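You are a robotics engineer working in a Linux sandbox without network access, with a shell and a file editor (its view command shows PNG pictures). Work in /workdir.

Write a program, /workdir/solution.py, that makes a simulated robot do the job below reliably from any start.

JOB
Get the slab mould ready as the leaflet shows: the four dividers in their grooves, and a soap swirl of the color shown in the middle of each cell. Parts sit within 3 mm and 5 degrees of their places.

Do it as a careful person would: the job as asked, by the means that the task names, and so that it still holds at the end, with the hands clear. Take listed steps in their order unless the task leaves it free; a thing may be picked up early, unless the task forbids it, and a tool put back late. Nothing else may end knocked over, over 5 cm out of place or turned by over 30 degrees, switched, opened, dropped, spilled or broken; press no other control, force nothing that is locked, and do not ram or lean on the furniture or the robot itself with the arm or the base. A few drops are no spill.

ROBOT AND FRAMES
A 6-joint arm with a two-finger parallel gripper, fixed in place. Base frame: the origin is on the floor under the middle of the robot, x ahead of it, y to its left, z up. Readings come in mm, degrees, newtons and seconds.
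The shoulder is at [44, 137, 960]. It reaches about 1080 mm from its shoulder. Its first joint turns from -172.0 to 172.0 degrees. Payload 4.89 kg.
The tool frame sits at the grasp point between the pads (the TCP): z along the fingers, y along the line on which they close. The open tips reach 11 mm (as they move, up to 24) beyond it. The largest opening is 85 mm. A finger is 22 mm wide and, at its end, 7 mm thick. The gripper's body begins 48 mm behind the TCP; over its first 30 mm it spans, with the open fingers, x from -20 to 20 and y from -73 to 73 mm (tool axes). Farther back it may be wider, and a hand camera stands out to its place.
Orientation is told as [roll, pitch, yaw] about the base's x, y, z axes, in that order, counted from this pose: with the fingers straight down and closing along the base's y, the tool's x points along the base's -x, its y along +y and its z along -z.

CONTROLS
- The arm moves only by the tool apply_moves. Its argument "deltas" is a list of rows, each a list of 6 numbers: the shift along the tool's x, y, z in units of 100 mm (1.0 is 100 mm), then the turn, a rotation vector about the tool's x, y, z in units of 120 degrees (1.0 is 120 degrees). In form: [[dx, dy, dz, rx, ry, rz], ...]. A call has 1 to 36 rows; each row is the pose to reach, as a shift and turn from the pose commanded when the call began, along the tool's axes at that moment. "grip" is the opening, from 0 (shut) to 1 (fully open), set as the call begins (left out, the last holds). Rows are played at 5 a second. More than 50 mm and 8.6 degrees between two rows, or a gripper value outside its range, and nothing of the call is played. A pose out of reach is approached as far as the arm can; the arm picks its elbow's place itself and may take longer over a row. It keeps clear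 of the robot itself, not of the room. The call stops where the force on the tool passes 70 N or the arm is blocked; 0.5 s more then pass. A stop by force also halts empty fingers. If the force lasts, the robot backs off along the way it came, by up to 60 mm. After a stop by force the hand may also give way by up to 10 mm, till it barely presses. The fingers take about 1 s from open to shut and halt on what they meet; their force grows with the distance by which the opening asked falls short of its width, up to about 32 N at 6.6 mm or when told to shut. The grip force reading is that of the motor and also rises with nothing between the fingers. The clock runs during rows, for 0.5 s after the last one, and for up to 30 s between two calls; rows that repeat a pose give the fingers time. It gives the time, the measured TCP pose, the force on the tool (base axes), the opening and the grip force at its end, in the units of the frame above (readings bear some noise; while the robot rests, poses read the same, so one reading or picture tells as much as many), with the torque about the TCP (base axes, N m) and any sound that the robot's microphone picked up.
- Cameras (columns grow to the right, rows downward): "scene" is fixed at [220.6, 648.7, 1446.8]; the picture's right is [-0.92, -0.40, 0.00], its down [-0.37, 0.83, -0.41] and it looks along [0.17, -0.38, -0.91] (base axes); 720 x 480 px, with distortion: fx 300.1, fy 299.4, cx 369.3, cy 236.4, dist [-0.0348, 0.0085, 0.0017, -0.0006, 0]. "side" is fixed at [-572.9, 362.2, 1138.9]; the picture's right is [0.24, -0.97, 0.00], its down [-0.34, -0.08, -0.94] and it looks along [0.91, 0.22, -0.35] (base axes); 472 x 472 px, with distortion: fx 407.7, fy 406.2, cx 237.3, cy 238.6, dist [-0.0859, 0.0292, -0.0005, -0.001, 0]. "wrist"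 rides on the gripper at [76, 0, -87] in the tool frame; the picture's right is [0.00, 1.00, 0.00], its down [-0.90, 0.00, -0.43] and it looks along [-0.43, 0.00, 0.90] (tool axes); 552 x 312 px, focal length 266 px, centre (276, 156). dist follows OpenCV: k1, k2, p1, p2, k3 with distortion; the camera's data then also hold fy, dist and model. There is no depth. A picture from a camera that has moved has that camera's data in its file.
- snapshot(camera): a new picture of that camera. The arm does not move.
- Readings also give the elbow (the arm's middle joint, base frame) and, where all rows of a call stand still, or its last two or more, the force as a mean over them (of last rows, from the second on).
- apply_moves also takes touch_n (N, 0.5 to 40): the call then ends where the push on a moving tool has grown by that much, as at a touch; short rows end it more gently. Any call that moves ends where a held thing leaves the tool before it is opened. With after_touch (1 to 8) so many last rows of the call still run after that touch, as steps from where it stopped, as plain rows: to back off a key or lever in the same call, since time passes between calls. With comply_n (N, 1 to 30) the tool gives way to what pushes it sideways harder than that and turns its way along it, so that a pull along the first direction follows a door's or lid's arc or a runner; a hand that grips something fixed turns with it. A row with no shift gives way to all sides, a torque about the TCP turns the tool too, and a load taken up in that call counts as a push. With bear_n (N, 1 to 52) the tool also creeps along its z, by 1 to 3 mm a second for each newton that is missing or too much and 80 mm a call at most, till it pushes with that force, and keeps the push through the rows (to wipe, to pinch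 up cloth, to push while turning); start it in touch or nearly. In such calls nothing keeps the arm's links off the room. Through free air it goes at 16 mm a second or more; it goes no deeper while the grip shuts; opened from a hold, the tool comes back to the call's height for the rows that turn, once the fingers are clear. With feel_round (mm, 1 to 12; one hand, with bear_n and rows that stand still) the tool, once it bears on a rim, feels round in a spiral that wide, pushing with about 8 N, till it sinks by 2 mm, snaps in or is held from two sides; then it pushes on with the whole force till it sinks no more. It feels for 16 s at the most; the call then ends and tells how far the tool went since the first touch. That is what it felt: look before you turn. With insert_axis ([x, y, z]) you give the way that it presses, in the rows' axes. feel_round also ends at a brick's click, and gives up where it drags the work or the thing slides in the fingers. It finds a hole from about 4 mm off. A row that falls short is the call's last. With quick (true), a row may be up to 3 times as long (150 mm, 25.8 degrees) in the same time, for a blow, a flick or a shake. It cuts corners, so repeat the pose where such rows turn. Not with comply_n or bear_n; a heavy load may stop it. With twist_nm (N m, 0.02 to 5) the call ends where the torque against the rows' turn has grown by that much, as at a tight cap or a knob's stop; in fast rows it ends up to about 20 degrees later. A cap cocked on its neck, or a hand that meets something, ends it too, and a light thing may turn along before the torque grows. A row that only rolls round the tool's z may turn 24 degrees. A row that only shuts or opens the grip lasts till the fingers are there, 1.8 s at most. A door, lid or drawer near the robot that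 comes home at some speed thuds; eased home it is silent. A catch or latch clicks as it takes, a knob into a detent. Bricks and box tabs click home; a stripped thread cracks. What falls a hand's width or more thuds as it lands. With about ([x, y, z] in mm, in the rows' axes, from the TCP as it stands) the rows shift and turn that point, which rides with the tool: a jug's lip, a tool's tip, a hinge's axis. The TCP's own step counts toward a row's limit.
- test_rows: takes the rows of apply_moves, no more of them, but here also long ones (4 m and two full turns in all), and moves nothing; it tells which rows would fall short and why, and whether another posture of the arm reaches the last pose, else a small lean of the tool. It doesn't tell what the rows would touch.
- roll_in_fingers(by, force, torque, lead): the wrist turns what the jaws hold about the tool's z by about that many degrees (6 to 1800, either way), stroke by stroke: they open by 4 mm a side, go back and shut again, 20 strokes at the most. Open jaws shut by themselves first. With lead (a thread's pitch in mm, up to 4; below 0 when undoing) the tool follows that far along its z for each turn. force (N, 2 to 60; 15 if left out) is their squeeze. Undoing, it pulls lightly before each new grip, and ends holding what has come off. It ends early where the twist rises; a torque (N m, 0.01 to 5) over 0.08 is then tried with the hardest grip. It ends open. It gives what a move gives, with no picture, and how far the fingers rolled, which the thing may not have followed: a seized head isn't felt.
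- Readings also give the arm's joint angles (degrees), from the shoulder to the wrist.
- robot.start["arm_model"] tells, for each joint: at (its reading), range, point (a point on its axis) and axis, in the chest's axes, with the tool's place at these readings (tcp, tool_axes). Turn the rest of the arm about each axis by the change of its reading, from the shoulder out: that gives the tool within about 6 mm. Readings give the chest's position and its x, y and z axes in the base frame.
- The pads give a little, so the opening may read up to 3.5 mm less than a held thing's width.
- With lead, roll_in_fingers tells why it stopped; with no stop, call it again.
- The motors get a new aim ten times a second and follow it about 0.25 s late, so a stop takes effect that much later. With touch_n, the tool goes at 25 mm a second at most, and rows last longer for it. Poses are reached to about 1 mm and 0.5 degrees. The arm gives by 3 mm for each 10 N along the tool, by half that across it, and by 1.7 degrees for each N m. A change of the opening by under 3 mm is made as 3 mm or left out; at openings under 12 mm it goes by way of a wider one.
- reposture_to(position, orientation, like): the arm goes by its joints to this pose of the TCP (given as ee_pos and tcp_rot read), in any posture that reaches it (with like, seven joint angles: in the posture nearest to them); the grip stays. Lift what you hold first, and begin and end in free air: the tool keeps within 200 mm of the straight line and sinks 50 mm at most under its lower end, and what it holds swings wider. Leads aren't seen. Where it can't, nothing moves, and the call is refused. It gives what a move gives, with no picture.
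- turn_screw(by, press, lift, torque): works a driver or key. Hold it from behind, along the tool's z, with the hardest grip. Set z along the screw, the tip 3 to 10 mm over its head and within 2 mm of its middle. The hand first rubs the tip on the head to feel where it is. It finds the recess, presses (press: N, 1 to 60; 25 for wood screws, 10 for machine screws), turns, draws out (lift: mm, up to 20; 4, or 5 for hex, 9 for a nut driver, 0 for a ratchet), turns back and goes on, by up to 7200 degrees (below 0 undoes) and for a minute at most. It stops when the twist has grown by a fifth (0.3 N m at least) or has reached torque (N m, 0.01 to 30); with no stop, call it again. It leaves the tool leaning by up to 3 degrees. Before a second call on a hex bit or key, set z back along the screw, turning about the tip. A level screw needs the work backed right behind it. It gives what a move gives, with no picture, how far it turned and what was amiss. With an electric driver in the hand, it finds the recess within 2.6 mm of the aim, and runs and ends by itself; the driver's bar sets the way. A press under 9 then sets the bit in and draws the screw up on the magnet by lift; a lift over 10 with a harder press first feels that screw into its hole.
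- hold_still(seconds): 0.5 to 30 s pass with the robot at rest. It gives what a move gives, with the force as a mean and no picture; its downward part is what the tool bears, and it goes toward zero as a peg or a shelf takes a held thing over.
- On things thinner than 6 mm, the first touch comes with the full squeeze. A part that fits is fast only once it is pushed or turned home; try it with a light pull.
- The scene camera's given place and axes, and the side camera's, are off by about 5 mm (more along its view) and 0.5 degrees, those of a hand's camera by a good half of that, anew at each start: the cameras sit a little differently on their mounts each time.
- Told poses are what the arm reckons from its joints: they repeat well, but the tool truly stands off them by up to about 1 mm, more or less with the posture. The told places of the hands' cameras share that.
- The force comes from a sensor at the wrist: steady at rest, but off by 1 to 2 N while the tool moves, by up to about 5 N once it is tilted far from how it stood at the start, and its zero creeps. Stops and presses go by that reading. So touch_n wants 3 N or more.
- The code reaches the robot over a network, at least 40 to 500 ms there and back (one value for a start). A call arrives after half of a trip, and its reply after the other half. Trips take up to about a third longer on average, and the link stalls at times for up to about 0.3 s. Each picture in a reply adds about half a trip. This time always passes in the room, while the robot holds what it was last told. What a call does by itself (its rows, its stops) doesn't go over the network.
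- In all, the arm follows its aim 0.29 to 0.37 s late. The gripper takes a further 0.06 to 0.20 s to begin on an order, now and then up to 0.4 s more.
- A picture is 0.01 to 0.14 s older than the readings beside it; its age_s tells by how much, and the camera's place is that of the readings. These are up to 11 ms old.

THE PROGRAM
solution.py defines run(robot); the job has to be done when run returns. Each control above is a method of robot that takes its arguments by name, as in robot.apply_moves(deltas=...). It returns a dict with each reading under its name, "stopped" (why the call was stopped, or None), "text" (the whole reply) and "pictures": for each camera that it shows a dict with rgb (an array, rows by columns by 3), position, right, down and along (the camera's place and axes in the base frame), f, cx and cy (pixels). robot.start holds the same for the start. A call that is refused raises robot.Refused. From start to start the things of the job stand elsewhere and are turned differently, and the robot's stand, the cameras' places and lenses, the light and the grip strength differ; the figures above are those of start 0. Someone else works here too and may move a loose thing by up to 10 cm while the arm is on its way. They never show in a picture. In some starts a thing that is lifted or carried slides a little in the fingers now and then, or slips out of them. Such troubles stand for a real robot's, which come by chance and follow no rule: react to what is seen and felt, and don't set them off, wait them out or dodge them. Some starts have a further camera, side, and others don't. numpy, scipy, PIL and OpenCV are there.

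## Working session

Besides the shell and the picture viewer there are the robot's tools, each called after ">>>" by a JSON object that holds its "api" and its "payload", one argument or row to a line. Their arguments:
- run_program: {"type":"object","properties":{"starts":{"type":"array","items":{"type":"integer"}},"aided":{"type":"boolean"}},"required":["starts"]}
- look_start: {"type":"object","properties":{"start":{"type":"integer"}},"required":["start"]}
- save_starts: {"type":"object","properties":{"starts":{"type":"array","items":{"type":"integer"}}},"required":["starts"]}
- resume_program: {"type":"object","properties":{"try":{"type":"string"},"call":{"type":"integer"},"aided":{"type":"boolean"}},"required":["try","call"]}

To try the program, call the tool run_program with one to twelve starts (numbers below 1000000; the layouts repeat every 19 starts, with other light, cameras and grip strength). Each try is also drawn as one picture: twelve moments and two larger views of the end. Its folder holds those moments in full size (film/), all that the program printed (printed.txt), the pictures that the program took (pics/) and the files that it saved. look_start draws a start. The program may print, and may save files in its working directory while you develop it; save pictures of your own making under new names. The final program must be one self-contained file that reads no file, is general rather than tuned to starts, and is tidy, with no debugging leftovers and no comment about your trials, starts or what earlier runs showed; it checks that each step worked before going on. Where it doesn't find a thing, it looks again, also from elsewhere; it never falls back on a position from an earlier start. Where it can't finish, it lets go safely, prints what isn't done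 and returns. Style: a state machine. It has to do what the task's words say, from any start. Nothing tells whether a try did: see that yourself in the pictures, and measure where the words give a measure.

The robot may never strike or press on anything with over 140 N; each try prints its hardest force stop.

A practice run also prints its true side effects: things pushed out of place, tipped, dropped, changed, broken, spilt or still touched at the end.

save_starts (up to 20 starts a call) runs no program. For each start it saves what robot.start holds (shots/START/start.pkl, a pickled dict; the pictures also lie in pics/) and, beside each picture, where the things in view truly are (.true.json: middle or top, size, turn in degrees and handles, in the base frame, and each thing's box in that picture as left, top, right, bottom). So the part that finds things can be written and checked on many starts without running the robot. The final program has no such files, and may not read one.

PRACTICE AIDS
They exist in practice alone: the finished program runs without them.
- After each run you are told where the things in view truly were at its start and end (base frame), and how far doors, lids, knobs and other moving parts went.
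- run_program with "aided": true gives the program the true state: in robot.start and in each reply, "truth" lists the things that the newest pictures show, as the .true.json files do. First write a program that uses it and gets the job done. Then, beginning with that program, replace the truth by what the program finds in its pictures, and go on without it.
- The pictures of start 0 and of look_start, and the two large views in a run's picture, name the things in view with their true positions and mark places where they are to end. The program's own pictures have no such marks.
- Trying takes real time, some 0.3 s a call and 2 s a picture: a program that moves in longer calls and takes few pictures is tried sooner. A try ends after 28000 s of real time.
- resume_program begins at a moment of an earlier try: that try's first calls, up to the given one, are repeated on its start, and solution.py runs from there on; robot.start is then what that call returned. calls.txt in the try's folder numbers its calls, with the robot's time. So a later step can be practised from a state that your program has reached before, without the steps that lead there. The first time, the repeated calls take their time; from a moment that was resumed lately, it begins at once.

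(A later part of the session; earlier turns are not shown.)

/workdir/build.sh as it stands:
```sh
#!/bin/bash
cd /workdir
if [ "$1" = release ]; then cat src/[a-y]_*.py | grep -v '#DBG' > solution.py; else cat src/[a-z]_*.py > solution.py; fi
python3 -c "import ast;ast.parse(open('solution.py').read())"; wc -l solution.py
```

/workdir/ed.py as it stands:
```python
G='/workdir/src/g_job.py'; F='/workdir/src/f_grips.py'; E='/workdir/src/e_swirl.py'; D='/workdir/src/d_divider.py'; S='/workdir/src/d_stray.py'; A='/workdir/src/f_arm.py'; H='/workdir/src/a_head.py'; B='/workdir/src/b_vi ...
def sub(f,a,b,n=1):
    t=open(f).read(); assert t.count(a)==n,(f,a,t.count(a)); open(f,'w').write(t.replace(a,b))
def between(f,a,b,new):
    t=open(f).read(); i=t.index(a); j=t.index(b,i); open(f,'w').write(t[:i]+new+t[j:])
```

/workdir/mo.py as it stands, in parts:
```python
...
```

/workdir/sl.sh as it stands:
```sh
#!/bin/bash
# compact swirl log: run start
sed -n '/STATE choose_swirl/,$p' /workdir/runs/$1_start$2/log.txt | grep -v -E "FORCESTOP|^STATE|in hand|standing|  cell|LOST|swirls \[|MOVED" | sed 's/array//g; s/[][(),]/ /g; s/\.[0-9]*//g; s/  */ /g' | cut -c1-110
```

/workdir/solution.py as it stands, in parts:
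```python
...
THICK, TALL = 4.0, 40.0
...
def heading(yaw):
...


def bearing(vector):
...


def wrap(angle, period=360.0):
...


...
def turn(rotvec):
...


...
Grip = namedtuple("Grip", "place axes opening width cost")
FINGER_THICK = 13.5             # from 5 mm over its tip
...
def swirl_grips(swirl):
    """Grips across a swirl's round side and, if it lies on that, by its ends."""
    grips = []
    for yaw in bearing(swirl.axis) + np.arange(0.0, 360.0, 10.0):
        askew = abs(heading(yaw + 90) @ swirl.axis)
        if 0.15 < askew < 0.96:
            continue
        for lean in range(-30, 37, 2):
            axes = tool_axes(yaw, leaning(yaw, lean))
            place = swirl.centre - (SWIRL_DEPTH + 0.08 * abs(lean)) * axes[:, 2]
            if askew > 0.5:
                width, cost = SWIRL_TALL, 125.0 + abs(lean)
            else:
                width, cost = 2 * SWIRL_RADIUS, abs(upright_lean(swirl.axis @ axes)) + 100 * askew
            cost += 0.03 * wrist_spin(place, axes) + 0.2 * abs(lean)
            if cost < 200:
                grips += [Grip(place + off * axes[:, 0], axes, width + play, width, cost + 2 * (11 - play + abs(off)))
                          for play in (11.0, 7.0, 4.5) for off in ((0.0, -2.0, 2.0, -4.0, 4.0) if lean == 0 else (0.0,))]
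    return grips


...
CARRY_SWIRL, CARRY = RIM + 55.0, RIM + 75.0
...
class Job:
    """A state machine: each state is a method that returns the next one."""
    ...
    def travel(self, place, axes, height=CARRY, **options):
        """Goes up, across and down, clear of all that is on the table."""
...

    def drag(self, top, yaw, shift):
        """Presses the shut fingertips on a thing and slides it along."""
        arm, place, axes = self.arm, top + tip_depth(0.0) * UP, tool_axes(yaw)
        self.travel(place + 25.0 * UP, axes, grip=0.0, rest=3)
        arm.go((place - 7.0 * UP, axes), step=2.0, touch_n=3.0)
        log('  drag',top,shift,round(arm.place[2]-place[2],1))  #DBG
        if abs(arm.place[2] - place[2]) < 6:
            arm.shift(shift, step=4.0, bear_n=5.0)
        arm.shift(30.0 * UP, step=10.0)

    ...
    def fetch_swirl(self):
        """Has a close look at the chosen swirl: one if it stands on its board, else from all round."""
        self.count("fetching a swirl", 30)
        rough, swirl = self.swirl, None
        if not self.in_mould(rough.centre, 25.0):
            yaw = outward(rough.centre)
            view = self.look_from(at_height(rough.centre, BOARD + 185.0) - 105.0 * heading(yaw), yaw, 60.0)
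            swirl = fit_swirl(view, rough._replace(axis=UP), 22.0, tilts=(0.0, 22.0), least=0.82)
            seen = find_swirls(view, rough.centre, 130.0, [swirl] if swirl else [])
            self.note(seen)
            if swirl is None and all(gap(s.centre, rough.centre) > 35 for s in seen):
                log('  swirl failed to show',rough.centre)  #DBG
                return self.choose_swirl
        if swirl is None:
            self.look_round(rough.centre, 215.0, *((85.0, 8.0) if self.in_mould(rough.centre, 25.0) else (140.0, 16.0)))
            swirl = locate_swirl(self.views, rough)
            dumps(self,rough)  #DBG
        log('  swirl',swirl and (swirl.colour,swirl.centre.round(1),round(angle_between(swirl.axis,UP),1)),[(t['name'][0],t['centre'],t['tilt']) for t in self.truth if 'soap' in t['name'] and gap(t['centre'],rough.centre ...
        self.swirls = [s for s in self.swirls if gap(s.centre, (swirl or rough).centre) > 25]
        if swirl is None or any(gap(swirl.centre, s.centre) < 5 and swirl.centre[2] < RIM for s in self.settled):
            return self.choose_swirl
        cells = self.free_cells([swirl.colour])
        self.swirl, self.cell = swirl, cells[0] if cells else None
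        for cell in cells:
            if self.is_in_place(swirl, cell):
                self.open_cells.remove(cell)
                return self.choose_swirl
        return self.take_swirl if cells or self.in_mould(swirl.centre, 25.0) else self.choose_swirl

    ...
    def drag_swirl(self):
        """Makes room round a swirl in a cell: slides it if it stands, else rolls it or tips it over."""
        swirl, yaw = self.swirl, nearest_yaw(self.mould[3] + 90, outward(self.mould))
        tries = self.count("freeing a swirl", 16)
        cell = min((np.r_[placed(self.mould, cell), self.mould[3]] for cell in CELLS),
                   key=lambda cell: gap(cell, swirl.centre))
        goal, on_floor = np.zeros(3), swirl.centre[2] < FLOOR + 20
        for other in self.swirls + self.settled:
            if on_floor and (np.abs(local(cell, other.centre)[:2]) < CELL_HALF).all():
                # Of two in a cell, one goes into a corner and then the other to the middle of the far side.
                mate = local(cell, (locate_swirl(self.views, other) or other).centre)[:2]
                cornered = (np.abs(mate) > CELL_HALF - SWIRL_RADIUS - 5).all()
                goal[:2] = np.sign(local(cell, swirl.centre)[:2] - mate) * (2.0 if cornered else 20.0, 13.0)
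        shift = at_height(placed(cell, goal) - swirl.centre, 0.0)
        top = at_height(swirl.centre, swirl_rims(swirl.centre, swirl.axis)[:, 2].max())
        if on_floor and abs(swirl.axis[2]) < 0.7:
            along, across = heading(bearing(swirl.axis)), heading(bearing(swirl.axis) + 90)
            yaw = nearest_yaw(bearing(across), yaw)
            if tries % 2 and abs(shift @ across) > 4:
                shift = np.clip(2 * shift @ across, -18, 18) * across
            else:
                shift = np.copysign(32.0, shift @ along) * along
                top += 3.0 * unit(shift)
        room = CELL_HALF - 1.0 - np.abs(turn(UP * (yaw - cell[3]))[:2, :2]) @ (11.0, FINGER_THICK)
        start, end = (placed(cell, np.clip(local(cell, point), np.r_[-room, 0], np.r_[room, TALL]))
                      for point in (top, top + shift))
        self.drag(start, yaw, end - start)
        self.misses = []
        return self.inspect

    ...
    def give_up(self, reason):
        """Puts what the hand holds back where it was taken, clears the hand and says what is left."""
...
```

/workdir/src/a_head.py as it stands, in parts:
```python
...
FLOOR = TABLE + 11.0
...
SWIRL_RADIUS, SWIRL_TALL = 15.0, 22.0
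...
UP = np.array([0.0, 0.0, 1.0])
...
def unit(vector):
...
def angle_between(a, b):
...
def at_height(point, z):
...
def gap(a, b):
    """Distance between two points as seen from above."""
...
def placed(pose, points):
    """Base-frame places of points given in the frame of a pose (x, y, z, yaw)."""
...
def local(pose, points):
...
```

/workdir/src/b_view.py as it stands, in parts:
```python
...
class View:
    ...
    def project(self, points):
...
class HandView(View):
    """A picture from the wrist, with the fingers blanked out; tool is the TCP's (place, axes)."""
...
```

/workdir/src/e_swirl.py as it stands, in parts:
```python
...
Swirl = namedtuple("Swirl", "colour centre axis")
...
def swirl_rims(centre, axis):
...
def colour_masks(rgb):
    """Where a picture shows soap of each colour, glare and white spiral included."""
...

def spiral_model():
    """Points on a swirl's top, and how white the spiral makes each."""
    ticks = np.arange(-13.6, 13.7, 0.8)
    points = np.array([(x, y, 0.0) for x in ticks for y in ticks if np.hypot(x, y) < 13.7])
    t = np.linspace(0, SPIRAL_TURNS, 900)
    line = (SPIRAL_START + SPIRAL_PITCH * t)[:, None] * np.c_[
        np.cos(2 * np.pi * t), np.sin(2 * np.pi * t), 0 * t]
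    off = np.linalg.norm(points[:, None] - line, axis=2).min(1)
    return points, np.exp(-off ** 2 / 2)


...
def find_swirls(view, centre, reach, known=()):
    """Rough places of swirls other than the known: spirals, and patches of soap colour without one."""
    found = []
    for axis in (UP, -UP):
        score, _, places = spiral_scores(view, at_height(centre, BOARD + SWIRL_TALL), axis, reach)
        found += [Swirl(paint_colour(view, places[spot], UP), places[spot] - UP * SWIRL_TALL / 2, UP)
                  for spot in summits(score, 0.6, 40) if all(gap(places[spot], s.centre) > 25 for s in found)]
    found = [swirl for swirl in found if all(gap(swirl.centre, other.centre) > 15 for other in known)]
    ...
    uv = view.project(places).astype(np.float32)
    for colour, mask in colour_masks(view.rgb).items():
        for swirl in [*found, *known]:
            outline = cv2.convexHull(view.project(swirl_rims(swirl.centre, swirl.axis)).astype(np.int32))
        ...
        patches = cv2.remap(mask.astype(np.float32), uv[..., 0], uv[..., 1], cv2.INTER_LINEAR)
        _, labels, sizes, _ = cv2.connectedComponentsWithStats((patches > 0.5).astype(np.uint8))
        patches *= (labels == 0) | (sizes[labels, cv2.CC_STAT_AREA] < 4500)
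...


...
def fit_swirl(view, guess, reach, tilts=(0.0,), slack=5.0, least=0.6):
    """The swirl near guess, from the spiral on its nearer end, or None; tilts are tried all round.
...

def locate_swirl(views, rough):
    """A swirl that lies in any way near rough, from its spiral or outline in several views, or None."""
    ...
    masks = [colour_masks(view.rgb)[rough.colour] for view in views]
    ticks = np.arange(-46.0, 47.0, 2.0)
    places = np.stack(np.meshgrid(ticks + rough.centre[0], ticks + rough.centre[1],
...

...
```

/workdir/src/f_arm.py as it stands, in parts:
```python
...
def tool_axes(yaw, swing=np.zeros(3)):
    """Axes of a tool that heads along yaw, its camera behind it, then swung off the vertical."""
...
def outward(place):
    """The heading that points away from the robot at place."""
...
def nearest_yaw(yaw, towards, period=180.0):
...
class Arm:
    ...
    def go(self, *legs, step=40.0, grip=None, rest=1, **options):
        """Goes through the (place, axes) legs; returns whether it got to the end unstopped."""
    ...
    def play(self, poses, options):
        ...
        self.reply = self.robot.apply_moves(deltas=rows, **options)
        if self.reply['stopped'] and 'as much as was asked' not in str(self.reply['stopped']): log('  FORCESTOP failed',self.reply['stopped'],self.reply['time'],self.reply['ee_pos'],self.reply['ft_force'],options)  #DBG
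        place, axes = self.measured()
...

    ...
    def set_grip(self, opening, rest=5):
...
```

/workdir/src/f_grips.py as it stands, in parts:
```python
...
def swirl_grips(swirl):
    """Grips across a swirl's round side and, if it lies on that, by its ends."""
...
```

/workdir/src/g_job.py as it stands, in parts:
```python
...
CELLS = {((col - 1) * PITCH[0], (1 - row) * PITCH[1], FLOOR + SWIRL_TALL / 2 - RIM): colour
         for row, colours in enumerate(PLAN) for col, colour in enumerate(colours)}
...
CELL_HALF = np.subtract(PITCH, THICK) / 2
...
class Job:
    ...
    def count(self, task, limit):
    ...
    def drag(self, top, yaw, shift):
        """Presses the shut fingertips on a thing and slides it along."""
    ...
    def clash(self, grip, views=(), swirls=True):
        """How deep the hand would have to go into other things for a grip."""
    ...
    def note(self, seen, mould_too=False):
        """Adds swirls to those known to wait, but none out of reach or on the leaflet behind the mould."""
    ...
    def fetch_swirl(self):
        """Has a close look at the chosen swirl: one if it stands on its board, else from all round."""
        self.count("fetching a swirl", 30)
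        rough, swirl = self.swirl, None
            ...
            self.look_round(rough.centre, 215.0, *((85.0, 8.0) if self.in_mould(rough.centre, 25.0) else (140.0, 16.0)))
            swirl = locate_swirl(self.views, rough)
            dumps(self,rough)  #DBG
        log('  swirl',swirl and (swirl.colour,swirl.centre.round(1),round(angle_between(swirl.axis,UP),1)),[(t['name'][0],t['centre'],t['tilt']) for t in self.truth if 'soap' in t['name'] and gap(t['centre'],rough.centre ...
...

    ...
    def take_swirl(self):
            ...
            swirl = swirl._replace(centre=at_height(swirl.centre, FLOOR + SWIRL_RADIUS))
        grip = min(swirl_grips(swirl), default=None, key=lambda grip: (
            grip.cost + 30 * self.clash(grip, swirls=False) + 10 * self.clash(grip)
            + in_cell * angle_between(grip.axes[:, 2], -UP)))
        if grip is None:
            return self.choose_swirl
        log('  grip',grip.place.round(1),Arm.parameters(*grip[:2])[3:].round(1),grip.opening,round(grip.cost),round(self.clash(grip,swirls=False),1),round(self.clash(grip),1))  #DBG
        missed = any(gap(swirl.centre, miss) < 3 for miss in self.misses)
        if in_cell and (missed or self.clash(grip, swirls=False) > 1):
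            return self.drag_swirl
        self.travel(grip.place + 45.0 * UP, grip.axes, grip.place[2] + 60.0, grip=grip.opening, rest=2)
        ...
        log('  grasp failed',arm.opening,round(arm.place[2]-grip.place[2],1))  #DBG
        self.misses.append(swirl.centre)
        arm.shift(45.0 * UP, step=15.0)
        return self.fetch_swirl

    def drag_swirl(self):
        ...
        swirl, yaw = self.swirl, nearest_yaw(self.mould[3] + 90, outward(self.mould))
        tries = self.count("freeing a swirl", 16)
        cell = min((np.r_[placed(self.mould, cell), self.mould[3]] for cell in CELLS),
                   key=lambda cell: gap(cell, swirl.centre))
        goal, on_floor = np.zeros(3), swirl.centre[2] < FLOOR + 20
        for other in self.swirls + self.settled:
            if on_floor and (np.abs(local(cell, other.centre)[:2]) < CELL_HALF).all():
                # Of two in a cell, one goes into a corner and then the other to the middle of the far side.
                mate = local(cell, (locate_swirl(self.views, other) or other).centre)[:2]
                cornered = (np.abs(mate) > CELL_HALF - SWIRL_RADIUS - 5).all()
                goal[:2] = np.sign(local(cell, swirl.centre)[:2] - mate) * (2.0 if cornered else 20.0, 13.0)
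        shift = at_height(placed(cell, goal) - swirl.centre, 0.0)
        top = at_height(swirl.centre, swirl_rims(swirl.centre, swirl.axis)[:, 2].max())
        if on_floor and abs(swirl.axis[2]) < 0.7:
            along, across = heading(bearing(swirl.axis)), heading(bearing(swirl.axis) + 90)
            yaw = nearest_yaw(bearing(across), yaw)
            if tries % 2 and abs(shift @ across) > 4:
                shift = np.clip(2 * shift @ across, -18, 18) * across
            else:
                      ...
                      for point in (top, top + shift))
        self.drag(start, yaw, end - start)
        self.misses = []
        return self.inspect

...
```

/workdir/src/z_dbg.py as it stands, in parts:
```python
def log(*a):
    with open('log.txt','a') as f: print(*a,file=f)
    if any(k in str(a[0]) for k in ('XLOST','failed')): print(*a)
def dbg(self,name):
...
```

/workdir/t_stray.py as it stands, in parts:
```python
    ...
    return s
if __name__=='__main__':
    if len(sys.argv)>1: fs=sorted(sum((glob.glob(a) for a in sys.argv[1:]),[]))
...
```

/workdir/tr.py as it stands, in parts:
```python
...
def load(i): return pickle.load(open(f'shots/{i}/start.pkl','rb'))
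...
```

```bash
cd /workdir; for s in 11; do grep -n DROP runs/029_start$s/log.txt; ./sl.sh 029 $s | tail -64; done
```

```text
56:DROP 0 [ 58. -25.]
138:DROP 1 [-32.  75.]
194:DROP 2 [-80.  38.]
254:DROP 3 [-42. -59.]
 swirl 'yellow' 230 724 785 73 'g' 226 747 762 0 'y' 230 725 786 73 
 grip 230 726 803 0 0 0 -82 37 90 5 5
 drag 229 727 801 -2 20 0 0
 swirl 'yellow' 231 728 782 168 'g' 226 747 762 0 'y' 230 729 783 167 
 grip 224 738 799 -30 -18 0 -58 37 159 5 5
 drag 231 728 796 -3 19 0 -1
 swirl 'green' 225 756 760 0 'g' 225 757 762 0 
 grip 218 751 778 15 -20 0 36 34 46 14 15
 drag 225 756 771 -13 9 0 0
 swirl 'green' 216 764 761 0 'g' 215 765 762 0 
 grip 216 764 779 0 0 0 72 41 0 20 20
 drag 216 764 772 -3 1 0 -0
 swirl 'green' 212 764 760 0 'g' 212 765 762 0 
 grip 212 764 778 0 0 0 68 41 1 20 20
 drag 212 764 771 -0 0 0 0
 swirl 'green' 212 765 760 0 'g' 212 766 762 0 
 grip 212 765 778 0 0 0 70 41 1 20 20
 drag 212 765 771 -0 0 0 0
 swirl 'yellow' 230 722 767 90 'y' 230 725 766 90 
 grip 230 722 784 0 0 0 96 37 99 24 24
 drag 229 727 782 -3 30 0 -3
 swirl 'green' 212 765 760 0 'g' 212 767 762 0 
 grip 212 765 778 0 0 0 71 41 0 20 20
 drag 212 765 771 -0 0 0 0
 swirl 'yellow' 228 737 770 127 'y' 228 738 769 135 
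 grip 228 737 788 0 0 0 -80 37 140 20 20
 drag 227 740 788 -4 26 0 -3
 swirl 'green' 212 765 760 0 'g' 212 767 762 0 
 grip 212 765 778 0 0 0 71 41 1 20 20
 drag 212 765 771 -0 -0 0 0
 swirl 'yellow' 229 740 760 179 'y' 229 741 762 180 
 grip 219 747 777 -21 -29 0 -35 37 163 21 21
 drag 229 740 771 11 6 0 1
 swirl 'green' 212 765 760 0 'g' 212 767 762 0 
 grip 212 765 778 0 0 0 67 41 0 20 20
 drag 212 765 772 -0 -0 0 0
 swirl 'yellow' 239 746 760 179 'y' 238 746 762 180 
 grip 230 745 778 1 -26 0 3 34 175 0 8
 grasp failed 34 12
 swirl 'yellow' 239 746 760 179 'y' 238 746 762 180 
 grip 241 746 778 0 0 0 9 34 199 0 7
 drag 239 745 771 1 1 0 0
 swirl 'green' 212 765 760 0 'g' 212 766 762 0 
 grip 212 765 778 0 0 0 70 41 0 20 20
 drag 212 765 771 -0 -0 0 0
 swirl 'yellow' 240 746 760 179 'y' 239 747 762 180 
 grip 242 746 778 0 0 0 6 34 200 0 0
 shut 30
 restand 470 553 760 18 57 0 -17 
 lowered 0 0 2 30
 swirl 'yellow' 481 554 761 90 'y' 481 555 761 90 
 grip 469 556 778 -7 -35 0 -11 41 64 0 0
 shut 30
 restand 470 553 760 -11 53 0 12 
 lowered -0 0 -3 30
 swirl 'yellow' 470 553 756 0 'y' 469 553 757 0 
 grip 470 553 774 0 0 0 43 41 1 0 0
 shut 30
 lowered -0 0 -0 29
 swirl 'green' 212 765 760 0 'g' 212 766 762 0 
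 grip 212 765 778 0 0 0 68 41 1 20 20
 drag 212 765 771 15 -18 0 0
 swirl 'green' 223 754 761 0 'g' 222 755 762 0 
 grip 228 751 779 7 16 0 -24 34 38 11 11
```

```bash
cd /workdir; for s in 2 16; do echo == $s; ./sl.sh 029 $s | tac | sed '/DROP/q' | tac | head -60; done
```

```text
== 2
DROP 5 -36 61 
 swirl 'red' 341 751 786 78 'r' 342 752 786 77 
 grip 345 751 804 0 0 0 184 34 103 4 4
 drag 344 751 801 20 1 0 0
 swirl 'yellow' 374 753 760 0 'y' 375 753 762 0 
 grip 363 759 777 -16 -32 0 -27 37 55 21 21
 drag 374 753 771 10 12 0 0
 swirl 'yellow' 383 763 760 0 'y' 384 763 762 0 
 grip 383 763 778 0 0 0 -0 41 3 21 21
 drag 383 763 771 1 3 0 0
 swirl 'red' 340 753 767 98 'r' 342 753 766 90 
 grip 344 753 784 0 0 0 182 37 118 24 24
 drag 345 753 783 30 1 0 -3
 swirl 'yellow' 384 765 760 0 'y' 385 765 762 0 
 grip 384 765 778 0 0 0 2 41 3 20 20
 drag 384 765 772 0 0 0 0
 swirl 'red' 355 752 768 133 'r' 355 752 768 136 
 grip 355 752 786 0 0 0 179 37 145 22 22
 drag 358 752 786 26 -0 0 -1
 swirl 'red' 359 750 761 179 'y' 386 766 762 0 'r' 360 750 762 180 
 grip 362 754 779 -13 9 0 54 41 199 24 24
 drag 359 750 772 3 -9 0 0
 swirl 'red' 362 743 761 179 'r' 362 743 762 180 
 grip 363 733 779 27 3 0 96 34 173 22 22
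 drag 361 743 772 1 -3 0 -0
 swirl 'yellow' 386 766 760 0 'y' 386 766 762 0 
 grip 386 766 778 0 0 0 3 41 2 20 20
 drag 385 766 771 -0 -0 0 0
 swirl 'red' 362 741 761 179 'r' 363 741 762 180 
 grip 362 741 779 0 0 0 86 34 195 0 0
 grasp failed 34 14
 swirl 'red' 362 741 761 179 'r' 363 741 762 180 
 grip 362 741 779 0 0 0 -86 34 197 0 0
 drag 362 741 772 0 -0 0 -0
 swirl 'yellow' 385 766 760 0 'y' 386 766 762 0 
 grip 385 766 778 0 0 0 -1 41 2 20 20
 drag 385 766 771 -0 0 0 0
 swirl 'red' 363 740 761 179 'r' 364 740 762 180 
 grip 363 740 779 0 0 0 89 34 195 0 0
 grasp failed 34 16
 swirl 'red' 363 740 761 179 'r' 364 740 762 180 
 grip 363 740 779 0 0 0 87 34 194 0 0
 drag 363 740 772 -0 -0 0 -0
 swirl 'yellow' 385 766 760 0 'y' 386 766 762 0 
 grip 385 766 778 0 0 0 2 41 2 20 20
 drag 385 766 771 -0 0 0 0
 swirl 'red' 363 741 761 179 'r' 364 741 762 180 
 grip 363 741 779 0 0 0 88 34 195 0 0
 grasp failed 34 16
 swirl 'red' 363 741 761 179 'r' 364 741 762 180 
 grip 363 741 779 0 0 0 89 37 190 0 0
 drag 363 741 772 -0 -0 0 -0
 swirl 'yellow' 385 766 760 0 'y' 386 766 762 0 
 grip 385 766 778 0 0 0 4 41 2 20 20
 drag 385 766 771 -0 -0 0 0
 swirl 'red' 363 740 761 179 'r' 364 740 762 180 
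 grip 363 740 779 0 0 0 90 34 195 0 0
 grasp failed 34 16
 swirl 'red' 363 740 761 179 'r' 364 740 762 180 
 grip 363 740 779 0 0 0 86 34 195 0 0
== 16
DROP 3 -42 -9 
 swirl 'yellow' 286 577 787 135 'y' 268 586 762 0 'y' 291 574 784 72 
 grip 286 577 805 0 0 0 200 41 152 7 7
 drag 286 577 801 -18 7 0 -1
 swirl 'yellow' 259 588 760 0 'y' 259 589 762 0 
 grip 259 588 778 0 0 0 97 37 10 16 16
 drag 259 588 771 -12 6 0 1
 swirl 'yellow' 250 593 761 0 'y' 251 594 762 0 
 grip 250 593 779 0 0 0 90 41 2 20 20
 drag 250 593 772 13 3 0 0
 swirl 'yellow' 282 579 780 136 'y' 288 577 766 90 
 grip 282 579 798 0 0 0 198 41 141 15 15
 drag 282 579 798 -14 5 0 -7
 swirl 'yellow' 258 596 760 1 'y' 258 596 762 0 
 grip 258 596 778 0 0 0 97 37 11 16 16
 drag 258 596 771 -12 -0 0 1
 swirl 'yellow' 284 578 779 136 'y' 288 577 766 90 
 grip 274 585 796 -20 -29 0 -33 34 136 11 11
 drag 284 578 797 -16 5 0 -7
 swirl 'yellow' 249 595 760 0 'y' 249 596 762 0 
 grip 249 595 778 0 0 0 90 41 2 20 20
 drag 249 595 771 14 1 0 1
 swirl 'yellow' 281 581 776 45 'y' 288 577 766 90 
 grip 276 584 795 -8 -16 0 153 37 90 16 16
 drag 281 581 794 -13 2 0 -7
 swirl 'yellow' 258 597 760 0 'y' 258 598 762 0 
 grip 258 597 778 0 0 0 93 37 10 16 16
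 drag 258 597 771 -12 -1 0 1
 swirl 'yellow' 284 578 780 44 'y' 288 577 766 90 
 grip 284 578 798 0 0 0 33 41 45 14 14
 drag 284 578 798 -16 5 0 -7
 swirl 'yellow' 248 596 760 1 'y' 248 596 762 0 
 grip 248 596 778 0 0 0 95 41 2 21 21
 drag 248 596 771 15 1 0 1
 swirl 'yellow' 282 580 778 50 'y' 288 577 766 90 
 grip 282 580 796 0 0 0 15 41 51 16 16
 drag 282 580 797 -14 3 0 -7
 swirl 'yellow' 257 597 760 1 'y' 257 597 762 0 
 grip 257 597 778 0 0 0 94 34 16 16 16
 drag 257 596 771 -10 -1 0 1
 swirl 'yellow' 284 578 780 49 'y' 288 577 766 90 
 grip 284 578 798 0 0 0 83 41 51 14 14
 drag 284 578 799 -16 5 0 -7
 swirl 'yellow' 250 596 760 1 'y' 250 596 762 0 
 grip 250 596 778 0 0 0 -89 41 6 21 21
 drag 249 596 771 14 0 0 1
 swirl 'yellow' 280 582 777 36 'y' 288 577 766 90 
 grip 280 582 795 0 0 0 97 41 38 18 18
 drag 280 582 794 -12 2 0 -7
 swirl 'yellow' 258 596 760 1 'y' 259 597 762 0 
 grip 258 596 778 0 0 0 97 37 11 16 16
```

```bash
cd /workdir; cat > /tmp/e4.py <<'EOF'
from ed import *
between(E,'def locate_swirl','    ticks = np.arange(-46.0','''def mask_without(view, mask, swirls):
    for swirl in swirls:
        outline = cv2.convexHull(view.project(swirl_rims(swirl.centre, swirl.axis)).astype(np.int32))
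        cv2.fillPoly(mask, [outline], 0)
        cv2.polylines(mask, [outline], True, 0, 7)
    return mask


def standing_swirl(views, rough):
    """A swirl that stands on either end near rough, from its spiral in several views, or None."""
    for axis in (UP, -UP):
        guess = Swirl(None, at_height(rough.centre, FLOOR + SWIRL_TALL / 2), axis)
        fits = [fit_swirl(view, guess, 11.0, least=0.82) for view in views]
        fits = [fit for fit in fits if fit and fit.colour == rough.colour]
        if len(fits) > 1 and np.ptp([fit.centre for fit in fits], axis=0).max() < 4:
            centre, axis = np.median([fit[1:] for fit in fits], 0)
            return Swirl(rough.colour, centre, unit(axis))
    return None


def outlined_swirl(views, rough, others):
    """A swirl that lies in any way near rough, from its outline in several views, or None."""
    others = [other for other in others if other.colour == rough.colour]
    masks = [mask_without(view, colour_masks(view.rgb)[rough.colour], others) for view in views]
''')
between(E,'''        for swirl in [*found, *known]:''','''        _, labels, sizes''','''        mask = mask_without(view, mask, [*found, *known]).astype(np.float32)
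        patches = cv2.remap(mask, uv[..., 0], uv[..., 1], cv2.INTER_LINEAR)
''')
# move mask_without before find_swirls
t=open(E).read(); i=t.index('def mask_without'); j=t.index('def standing_swirl'); blk=t[i:j]; t=t[:i]+t[j:]; t=t.replace('def spiral_model',blk+'def spiral_model'); open(E,'w').write(t)
sub(G,'''            swirl = locate_swirl(self.views, rough)
''','''            beside = [s for s in self.swirls if gap(s.centre, rough.centre) < 55]
            exact = [standing_swirl(self.views, s) for s in beside]
            self.note([s for s in exact if s], mould_too=True)
            others = self.settled + [s for s in exact if s and gap(s.centre, rough.centre) > 15]
            swirl = standing_swirl(self.views, rough) or outlined_swirl(self.views, rough, others)
''')
sub(G,'self.count("fetching a swirl", 30)','self.count("fetching a swirl", 90)')
sub(G,'''            + in_cell * angle_between(grip.axes[:, 2], -UP)))
''','''            + in_cell * angle_between(grip.axes[:, 2], -UP) + 12 * sum(gap(grip.place, miss) < 1.5 for miss in misses)))
''')
sub(G,'''        grip = min(swirl_grips(swirl), default''','''        misses = [miss for miss in self.misses if gap(miss, swirl.centre) < 20]
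        grip = min(swirl_grips(swirl), default''')
sub(G,'''        missed = any(gap(swirl.centre, miss) < 3 for miss in self.misses)
        if in_cell and (missed or self.clash(grip, swirls=False) > 1):
''','''        if in_cell and (len(misses) > (2 if self.clash(grip) < 12 else 0) or self.clash(grip, swirls=False) > 1):
''')
sub(G,'''        self.misses.append(swirl.centre)
''','''        self.misses.append(grip.place)
''')
between(G,'''        tries = self.count("freeing a swirl", 16)''','''        top = at_height(swirl.centre, swirl_rims''','''        cell = min((np.r_[placed(self.mould, cell), self.mould[3]] for cell in CELLS),
                   key=lambda cell: gap(cell, swirl.centre))
        here, on_floor, self.misses = local(cell, swirl.centre), swirl.centre[2] < FLOOR + 20, []
        goal = np.zeros(3)
        for other in self.swirls + self.settled:
            mate = local(cell, other.centre)[:2]
            if on_floor and (np.abs(mate) < CELL_HALF).all():
                # Of two in a cell, one goes into a corner and then the other to the middle of the far side.
                cornered = (np.abs(mate) > CELL_HALF - SWIRL_RADIUS - 6).all()
                goal[:2] = np.sign(here[:2] - mate) * (1.0 if cornered else 20.0, 13.0)
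                if gap(goal, here) < (1.5 if abs(swirl.axis[2]) > 0.7 else 5.0):
                    return self.inspect
        tries = self.count("freeing a swirl", 36)
        shift = 1.2 * at_height(placed(cell, goal) - swirl.centre, 0.0)
''')
sub(G,'np.clip(2 * shift @ across, -18, 18)','np.clip(1.7 * shift @ across, -18, 18)')
sub(G,'''        self.drag(start, yaw, end - start)
        self.misses = []
''','''        self.drag(start, yaw, end - start)
''')
EOF
python3 /tmp/e4.py; grep -n locate_swirl src/*.py; cat > t_sw.py <<'EOF'
from dev import *
from multiprocessing import Pool
def one(f):
    r=pickle.load(open(f,'rb')); t=r['truth']
    if not t: return ''
    c=np.array(t['centre'])
    views=[HandView(p,r['mount'],r['balance'],0,4) for p in r['far']]
    rough=Swirl(*r['rough'])
    others=[s for s in (standing_swirl(views,s) for s in find_swirls(views[0],rough.centre,60.) if gap(s.centre,rough.centre)>25) if s]
    fit_swirl.l=0; a=standing_swirl(views,rough); s=a or outlined_swirl(views,rough,others)
    if s is None: return f+' None'
    e=np.linalg.norm(s.centre-c); d=abs(angle_between(s.axis,UP)-t['tilt'])
    return '' if e<3 and d<12 else f"{f[5:-4].replace('start','')} {s.colour[0]} {'sp' if a else 'ol'} {len(others)} z{c[2]:.0f} err {(s.centre-c).round(1)} tilt {angle_between(s.axis,UP):.0f}/{t['tilt']}"
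if __name__=='__main__':
    with Pool(4) as P:
        R=P.map(one,sorted(glob.glob(sys.argv[1])))
    print(len(R)); print('\n'.join(s for s in R if s))
EOF
nproc; time python3 t_sw.py 'runs/029_start*/sw*.pkl'
```

```text
2
114
029_11/sw04 g ol 1 z761 err [-1.2  0.3  0.3] tilt 77/90
029_11/sw06 g ol 0 z761 err [ 1.8 -2.   0.2] tilt 76/90
029_16/sw06 y ol 2 z784 err [-4.1  3.2  3.5] tilt 135/72
029_16/sw09 y ol 3 z766 err [ 0.5 -0.1  4.4] tilt 86/90
029_16/sw11 y ol 3 z766 err [ 0.8 -0.2  3.6] tilt 91/90
029_16/sw13 y ol 3 z766 err [ 1.5 -1.   3.2] tilt 84/90
029_16/sw15 y ol 3 z766 err [ 0.7 -1.   2.9] tilt 91/90
029_16/sw17 y ol 3 z766 err [0.3 0.1 3.8] tilt 85/90
029_16/sw19 y ol 2 z766 err [ 0.8 -0.6  2.9] tilt 91/90
029_16/sw21 y ol 3 z766 err [ 0.9 -1.5  2.7] tilt 90/90
runs/029_start4/sw01.pkl None
029_4/sw12 y ol 0 z766 err [ 2.7 -0.9  2.1] tilt 94/90
029_4/sw13 y ol 0 z766 err [ 2.2 -0.8  2.1] tilt 91/90
029_4/sw19 r ol 3 z762 err [-27.8  23.4  39.4] tilt 0/0
real	1m1.671s
user	1m56.641s
sys	0m0.346s
```

```bash
cd /workdir; cat > x_two.py <<'EOF'

class T(Job):
    """drops every second swirl into a cell that has one"""
    def set_swirl(self):
        arm=self.arm
        if not hasattr(self,'rng'): self.rng=np.random.default_rng(int(abs(self.mould[0])*1e3)%1000+SEED); self.done=set()
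        n=self.least_left
        if n<4: log('XLOST done'); self.arm.shift(0*UP); return self.give_up('over')
        if n in self.done or n%2 or not self.settled: return Job.set_swirl(self)
        self.done.add(n); rng=self.rng
        yaw=nearest_yaw(self.mould[3]+90,outward(self.mould))
        goal=placed(np.r_[self.settled[rng.integers(len(self.settled))].centre,self.mould[3]],(rng.choice([-1,1])*rng.uniform(17,30),rng.choice([-1,1])*rng.uniform(8,22),0))
        way=unit(at_height(goal-arm.place,0))
        ax=tool_axes(yaw); goal[2]=CARRY_SWIRL
        self.travel(goal-50*way,ax,CARRY_SWIRL)
        arm.go((goal,ax)); arm.set_grip(45)
        log('DROP',n,local(self.mould,goal)[:2].round())
        return self.lose_swirl
def run(robot):
    np.set_printoptions(precision=2,suppress=True,linewidth=170)
    T(robot).run()
SEED=0
EOF
sed -i "s/if any(k in str(a\[0\]) for k in ('XLOST','failed')): print/if any(k in str(a[0]) for k in ('XLOST','FORCESTOP')): print/" src/z_dbg.py; sed -i "s/FORCESTOP failed',self.reply\['stopped'\]/FORCESTOP',self.reply['stopped'][:60]/" src/f_arm.py; ./build.sh; cat x_two.py >> solution.py
```

```text
2074 solution.py
```

>>> {"api": "run_program", "payload": {
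  "starts": [2,11,16],
  "aided": true
}}

```text
start 2: the program ran to its end; ended at 909 s after 406 calls; force stops 0; side effects: none; picture: runs/030_start2/film.png
truly, at the start (base frame, mm): slab mould middle [367.0, 693.0, 758.0], turned 0.0 degrees; long divider middle [85.0, 590.0, 766.0], turned 82.0 degrees; short divider middle [-14.0, 604.0, 766.0], turned 82.0 degrees; long divider middle [135.0, 583.0, 766.0], turned 82.0 degrees; short divider middle [36.0, 597.0, 766.0], turned 82.0 degrees; red soap swirl middle [562.0, 581.0, 757.0], turned 78.0 degrees; yellow soap swirl middle [571.0, 635.0, 757.0], turned -42.0 degrees; green soap swirl middle [570.0, 718.0, 757.0], turned 5.0 degrees; yellow soap swirl middle [643.0, 637.0, 757.0], turned 52.0 degrees; green soap swirl middle [642.0, 719.0, 757.0], turned 99.0 degrees; red soap swirl middle [642.0, 562.0, 757.0], turned 146.0 degrees; green soap swirl middle [728.0, 714.0, 757.0], turned -136.0 degrees; red soap swirl middle [710.0, 564.0, 757.0], turned -120.0 degrees; yellow soap swirl middle [733.0, 640.0, 757.0], turned -81.0 degrees; divider board middle [61.0, 593.0, 749.0], turned -8.0 degrees
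truly, at the end (base frame, mm): slab mould middle [366.0, 693.0, 758.0], turned 0.0 degrees; long divider middle [367.0, 664.0, 771.0], turned 0.0 degrees; short divider middle [329.0, 693.0, 771.0], turned 90.0 degrees; long divider middle [367.0, 723.0, 771.0], turned 0.0 degrees; short divider middle [404.0, 693.0, 771.0], turned 90.0 degrees; red soap swirl middle [293.0, 753.0, 762.0], turned 133.0 degrees; yellow soap swirl middle [292.0, 691.0, 762.0], turned -48.0 degrees; green soap swirl middle [366.0, 693.0, 762.0], turned 88.0 degrees; yellow soap swirl middle [367.0, 752.0, 762.0], turned -104.0 degrees; green soap swirl middle [292.0, 633.0, 762.0], turned 151.0 degrees; red soap swirl middle [367.0, 634.0, 762.0], turned -131.0 degrees; green soap swirl middle [573.0, 547.0, 757.0], turned -144.0 degrees; red soap swirl middle [710.0, 564.0, 757.0], turned -120.0 degrees; yellow soap swirl middle [733.0, 640.0, 757.0], turned -81.0 degrees; swirl board middle [641.0, 640.0, 743.0], turned 1.0 degrees
XLOST done
Not finished, as over. Still to be put in: 0 dividers, and swirls ['green', 'red', 'yellow'].

start 11: the program ran to its end; ended at 3244 s after 1194 calls; force stops 0; side effects: none; picture: runs/030_start11/film.png
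truly, at the start (base frame, mm): slab mould middle [296.0, 682.0, 758.0], turned -83.0 degrees; long divider middle [9.0, 680.0, 766.0], turned 75.0 degrees; short divider middle [-88.0, 706.0, 766.0], turned 75.0 degrees; long divider middle [57.0, 668.0, 766.0], turned 75.0 degrees; short divider middle [-39.0, 693.0, 766.0], turned 75.0 degrees; red soap swirl middle [480.0, 572.0, 757.0], turned -99.0 degrees; yellow soap swirl middle [466.0, 638.0, 757.0], turned 121.0 degrees; green soap swirl middle [501.0, 721.0, 757.0], turned -5.0 degrees; yellow soap swirl middle [559.0, 628.0, 757.0], turned 42.0 degrees; green soap swirl middle [573.0, 709.0, 757.0], turned 89.0 degrees; red soap swirl middle [545.0, 555.0, 757.0], turned 136.0 degrees; green soap swirl middle [634.0, 699.0, 757.0], turned -177.0 degrees; red soap swirl middle [612.0, 545.0, 757.0], turned -130.0 degrees; yellow soap swirl middle [628.0, 623.0, 757.0], turned -83.0 degrees; swirl board middle [558.0, 632.0, 743.0], turned -9.0 degrees
truly, at the end (base frame, mm): slab mould middle [295.0, 682.0, 758.0], turned -83.0 degrees; long divider middle [266.0, 678.0, 771.0], turned 97.0 degrees; short divider middle [300.0, 645.0, 771.0], turned 7.0 degrees; long divider middle [325.0, 685.0, 771.0], turned 97.0 degrees; short divider middle [291.0, 719.0, 771.0], turned 7.0 degrees; red soap swirl middle [212.0, 750.0, 766.0], turned -76.0 degrees; yellow soap swirl middle [466.0, 638.0, 757.0], turned 121.0 degrees; green soap swirl middle [237.0, 769.0, 762.0], turned -2.0 degrees; yellow soap swirl middle [559.0, 628.0, 757.0], turned 42.0 degrees; green soap swirl middle [573.0, 709.0, 757.0], turned 89.0 degrees; red soap swirl middle [545.0, 555.0, 757.0], turned 136.0 degrees; green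 soap swirl middle [634.0, 699.0, 757.0], turned -177.0 degrees; red soap swirl middle [612.0, 545.0, 757.0], turned -130.0 degrees; yellow soap swirl middle [628.0, 623.0, 757.0], turned -83.0 degrees; swirl board middle [558.0, 632.0, 743.0], turned -9.0 degrees; slab mould leaflet middle [342.0, 1001.0, 873.0], turned 3.0 degrees
  FORCESTOP stopped in row 5: the held thing left the tool; the commande 271.5 [395.3, 731.4, 832.7] [-0.2, 0.1, 0.1] {}
Not finished, as fetching a swirl failed 90 times. Still to be put in: 0 dividers, and swirls ['red', 'yellow', 'green', 'yellow', 'green', 'red', 'green', 'red', 'yellow'].

start 16: the program ran to its end; ended at 3339 s after 1228 calls; force stops 0; side effects: none; picture: runs/030_start16/film.png
truly, at the start (base frame, mm): slab mould middle [341.0, 594.0, 758.0], turned 6.0 degrees; long divider middle [20.0, 533.0, 766.0], turned 101.0 degrees; short divider middle [-79.0, 514.0, 766.0], turned 101.0 degrees; long divider middle [69.0, 543.0, 766.0], turned 101.0 degrees; short divider middle [-29.0, 524.0, 766.0], turned 101.0 degrees; red soap swirl middle [544.0, 455.0, 757.0], turned -101.0 degrees; yellow soap swirl middle [553.0, 521.0, 757.0], turned -54.0 degrees; green soap swirl middle [570.0, 602.0, 757.0], turned -7.0 degrees; yellow soap swirl middle [625.0, 508.0, 757.0], turned 40.0 degrees; green soap swirl middle [641.0, 588.0, 757.0], turned 87.0 degrees; red soap swirl middle [609.0, 435.0, 757.0], turned 134.0 degrees; green soap swirl middle [702.0, 576.0, 757.0], turned -179.0 degrees; red soap swirl middle [675.0, 423.0, 757.0], turned -132.0 degrees; yellow soap swirl middle [693.0, 500.0, 757.0], turned -85.0 degrees
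truly, at the end (base frame, mm): slab mould middle [341.0, 593.0, 758.0], turned 6.0 degrees; long divider middle [344.0, 563.0, 771.0], turned 6.0 degrees; short divider middle [304.0, 589.0, 771.0], turned 96.0 degrees; long divider middle [338.0, 623.0, 771.0], turned 6.0 degrees; short divider middle [378.0, 597.0, 771.0], turned -84.0 degrees; red soap swirl middle [261.0, 645.0, 762.0], turned -38.0 degrees; yellow soap swirl middle [268.0, 585.0, 762.0], turned 46.0 degrees; green soap swirl middle [319.0, 604.0, 762.0], turned 51.0 degrees; yellow soap swirl middle [333.0, 652.0, 762.0], turned 146.0 degrees; green soap swirl middle [273.0, 525.0, 762.0], turned 149.0 degrees; red soap swirl middle [344.0, 579.0, 766.0], turned -159.0 degrees; green soap swirl middle [702.0, 576.0, 757.0], turned -179.0 degrees; red soap swirl middle [675.0, 423.0, 757.0], turned -132.0 degrees; yellow soap swirl middle [693.0, 500.0, 757.0], turned -85.0 degrees; slab mould leaflet middle [440.0, 874.0, 873.0], turned 9.0 degrees; swirl board middle [624.0, 511.0, 743.0], turned -11.0 degrees
  FORCESTOP stopped in row 8: the held thing left the tool; the commande 143.2 [207.8, 549.6, 857.8] [-0.3, -0.3, 0.4] {}
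  FORCESTOP stopped in row 7: the held thing left the tool; the commande 575.3 [422.1, 568.0, 831.4] [0.0, 0.2, -0.4] {}
Not finished, as fetching a swirl failed 90 times. Still to be put in: 0 dividers, and swirls ['green', 'green', 'red', 'red', 'yellow'].
```

```bash
cd /workdir; for s in 11 16; do echo == $s; ./sl.sh 030 $s | tac | sed '/DROP/q' | tac | head -44; done
```

```text
== 11
DROP 8 -57 -72 
 swirl 'red' 216 726 781 16 'r' 215 727 782 16 'g' 226 748 762 0 
 grip 218 736 798 -29 6 0 76 41 65 7 7
 drag 216 726 796 13 24 0 -0
 swirl 'green' 236 764 760 0 'g' 235 765 762 0 
 grip 236 764 778 0 0 0 11 41 2 20 20
 drag 236 764 771 2 4 0 0
 swirl 'green' 238 769 760 0 'g' 237 769 762 0 
 grip 238 769 778 0 0 0 9 41 2 20 20
 swirl 'red' 224 733 767 98 'r' 225 735 766 90 
 grip 215 741 782 -22 -28 0 -38 26 185 20 20
 drag 224 733 783 -6 9 0 -3
 swirl 'green' 238 769 760 0 'g' 237 769 762 0 
 grip 238 769 778 0 0 0 5 41 3 21 21
 swirl 'red' 221 735 767 95 'r' 221 737 766 90 
 grip 210 740 782 -16 -32 0 -26 26 184 16 16
 drag 222 738 783 13 27 0 -3
 swirl 'green' 238 769 760 0 'g' 238 770 762 0 
 grip 238 769 778 0 0 0 4 41 3 20 20
 swirl 'red' 220 734 768 81 'r' 220 736 766 90 
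 grip 225 743 783 -26 13 0 62 34 131 17 17
 drag 220 734 784 -2 9 0 -4
 swirl 'green' 238 769 760 0 'g' 238 770 762 0 
 grip 238 769 778 0 0 0 1 41 3 21 21
 swirl 'red' 221 734 767 82 'r' 222 736 766 90 
 grip 212 742 782 -23 -27 0 -41 26 185 16 16
 drag 223 737 783 12 26 0 -3
 swirl 'green' 238 769 760 0 'g' 238 770 762 0 
 grip 238 769 778 0 0 0 3 41 3 21 21
 swirl 'red' 220 734 767 81 'r' 221 736 766 90 
 grip 214 739 784 -16 -19 0 139 26 171 19 19
 drag 220 733 783 -2 10 0 -4
 swirl 'green' 238 769 760 0 'g' 238 770 762 0 
 grip 238 769 778 0 0 0 2 41 3 21 21
 swirl 'red' 217 736 767 81 'r' 218 738 766 90 
 grip 214 738 784 0 0 0 138 29 143 16 16
 drag 219 738 783 16 26 0 -3
 swirl 'green' 238 769 760 0 'g' 238 770 762 0 
 grip 238 769 778 0 0 0 1 41 3 20 20
 swirl 'red' 220 734 767 83 'r' 221 736 766 90 
 grip 212 741 783 -21 -23 0 -41 26 180 18 18
 drag 220 734 783 -2 10 0 -3
 swirl 'green' 239 769 760 0 'g' 238 770 762 0 
 grip 239 769 778 0 0 0 4 41 3 21 21
== 16
DROP 4 21 -12 
 swirl 'red' 362 581 782 10 'g' 341 593 762 0 'r' 363 582 782 10 
 grip 362 581 800 0 0 0 -32 41 13 13 13
 drag 362 581 795 -25 12 0 -1
 swirl 'green' 323 600 761 0 'g' 323 601 762 0 
 grip 329 594 779 17 19 0 -40 34 47 31 31
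 drag 323 600 772 -3 2 0 0
 swirl 'green' 319 603 761 1 'g' 320 604 762 0 
 grip 319 603 779 0 0 0 28 41 2 33 33
 swirl 'red' 356 582 768 82 'r' 355 584 766 90 
 grip 356 582 784 0 0 0 151 41 86 29 29
 drag 356 583 784 -10 -1 0 -3
 swirl 'green' 319 603 762 1 'g' 320 604 762 0 
 grip 319 603 780 0 0 0 54 41 2 33 33
 swirl 'red' 360 590 768 83 'r' 359 591 766 90 
 grip 354 593 784 -10 -19 0 152 41 113 27 27
 drag 358 591 784 -27 10 0 -3
 swirl 'green' 319 603 762 1 'g' 320 604 762 0 
 grip 319 603 780 0 0 0 39 41 2 33 33
 swirl 'red' 359 583 768 98 'r' 358 586 766 90 
 grip 349 591 782 -21 -28 0 -37 34 86 27 27
 drag 358 584 784 -12 -1 0 -4
 swirl 'green' 319 603 761 1 'g' 320 604 762 0 
 grip 319 603 779 0 0 0 35 41 2 33 33
 swirl 'red' 358 584 768 81 'r' 357 586 766 90 
 grip 350 590 783 -18 -23 0 141 34 133 26 26
 drag 356 586 784 -24 15 0 -4
 swirl 'green' 319 603 761 1 'g' 320 604 762 0 
 grip 319 603 779 0 0 0 54 41 1 33 33
 swirl 'red' 350 593 767 55 'r' 350 593 769 55 
 grip 348 594 786 -4 -4 0 132 34 92 21 21
 drag 350 593 786 -11 -10 0 0
 swirl 'green' 318 603 762 2 'g' 319 604 762 0 
 grip 318 603 780 0 0 0 38 41 2 33 33
 drag 319 603 773 0 -0 0 -0
 swirl 'red' 353 579 767 83 'r' 353 581 766 90 
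 grip 350 586 784 -20 -8 0 112 34 124 27 27
 drag 353 582 783 -17 -1 0 -2
 swirl 'green' 319 603 762 0 'g' 319 604 762 0 
 grip 319 603 780 0 0 0 56 41 2 33 33
 swirl 'red' 344 577 766 85 'r' 344 579 766 90 
 grip 340 587 783 -28 -9 0 109 37 131 22 22
 swirl 'green' 319 603 761 1 'g' 319 604 762 0 
 grip 319 603 779 0 0 0 48 41 2 34 34
```

```bash
cd /workdir; cat > /tmp/e5.py <<'EOF'
from ed import *
sub(G,'''    def drag(self, top, yaw, shift):''','''    def drag(self, top, yaw, shift, twist=0.0):''')
sub(G,'''            arm.shift(shift, step=4.0, bear_n=5.0)''','''            arm.go((arm.place + shift, tool_axes(yaw + twist)), step=4.0, bear_n=5.0)''')
sub(G,'''else rolls it or tips it over.''','''else squares, rolls or tips it.''')
between(G,'''        if on_floor and abs(swirl.axis[2]) < 0.7:
            along''','''        return self.inspect

    def holding_pose''','''        twist = 0.0
        if on_floor and abs(swirl.axis[2]) < 0.7:
            along, across = heading(bearing(swirl.axis)), heading(bearing(swirl.axis) + 90)
            yaw = nearest_yaw(bearing(across), yaw)
            if tries % 4 and abs(wrap(cell[3] - yaw, 90)) > 15:
                twist, shift = 1.2 * wrap(cell[3] - yaw, 90), 0.5 * shift
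            elif tries % 4 and abs(shift @ across) > 5:
                shift = np.clip(2 * shift @ across, -20, 20) * across
            else:
                shift = np.copysign(32.0, shift @ along) * along
                top += 3.0 * unit(shift)
        room = CELL_HALF - 1.0 - np.abs(turn(UP * (yaw - cell[3]))[:2, :2]) @ (11.0, FINGER_THICK)
        start, end = (placed(cell, np.clip(local(cell, point), np.r_[-room, 0], np.r_[room, TALL]))
                      for point in (top, top + shift))
        self.drag(start, yaw, end - start, twist)
''')
sub(G,"log('  drag',top,shift,round(arm.place[2]-place[2],1))","log('  drag',top,shift,round(arm.place[2]-place[2],1),'tw',round(twist))")
sub(G,"[(t['name'][0],t['centre'],t['tilt']) for t in self.truth if 'soap'","[(t['name'][0],t['centre'],t['tilt'],round(wrap(t['yaw']-self.mould[3],90))) for t in self.truth if 'soap'")
sub(F,'''                grips += [Grip(place + off * axes[:, 0], axes, width + play, width, cost + 2 * (11 - play + abs(off)))
                          for play in (11.0, 7.0, 4.5) for off in ((0.0, -2.0, 2.0, -4.0, 4.0) if lean == 0 else (0.0,))]
''','''                offsets = product((0, -2, 2, -4, 4) if lean == 0 else (0,), (0,), (0, -14) if askew > 0.5 else (0,))
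                grips += [Grip(place + axes @ off, axes, width + play, width, cost + 2 * (11 - play + np.abs(off).sum()))
                          for off, play in product(offsets, (11.0, 7.0, 4.5))]
''')
EOF
python3 /tmp/e5.py; ./build.sh; cat x_two.py >> solution.py; sed -i 's/self.count("fetching a swirl", 90)/self.count("fetching a swirl", 50)/' solution.py
```

```text
2078 solution.py
```

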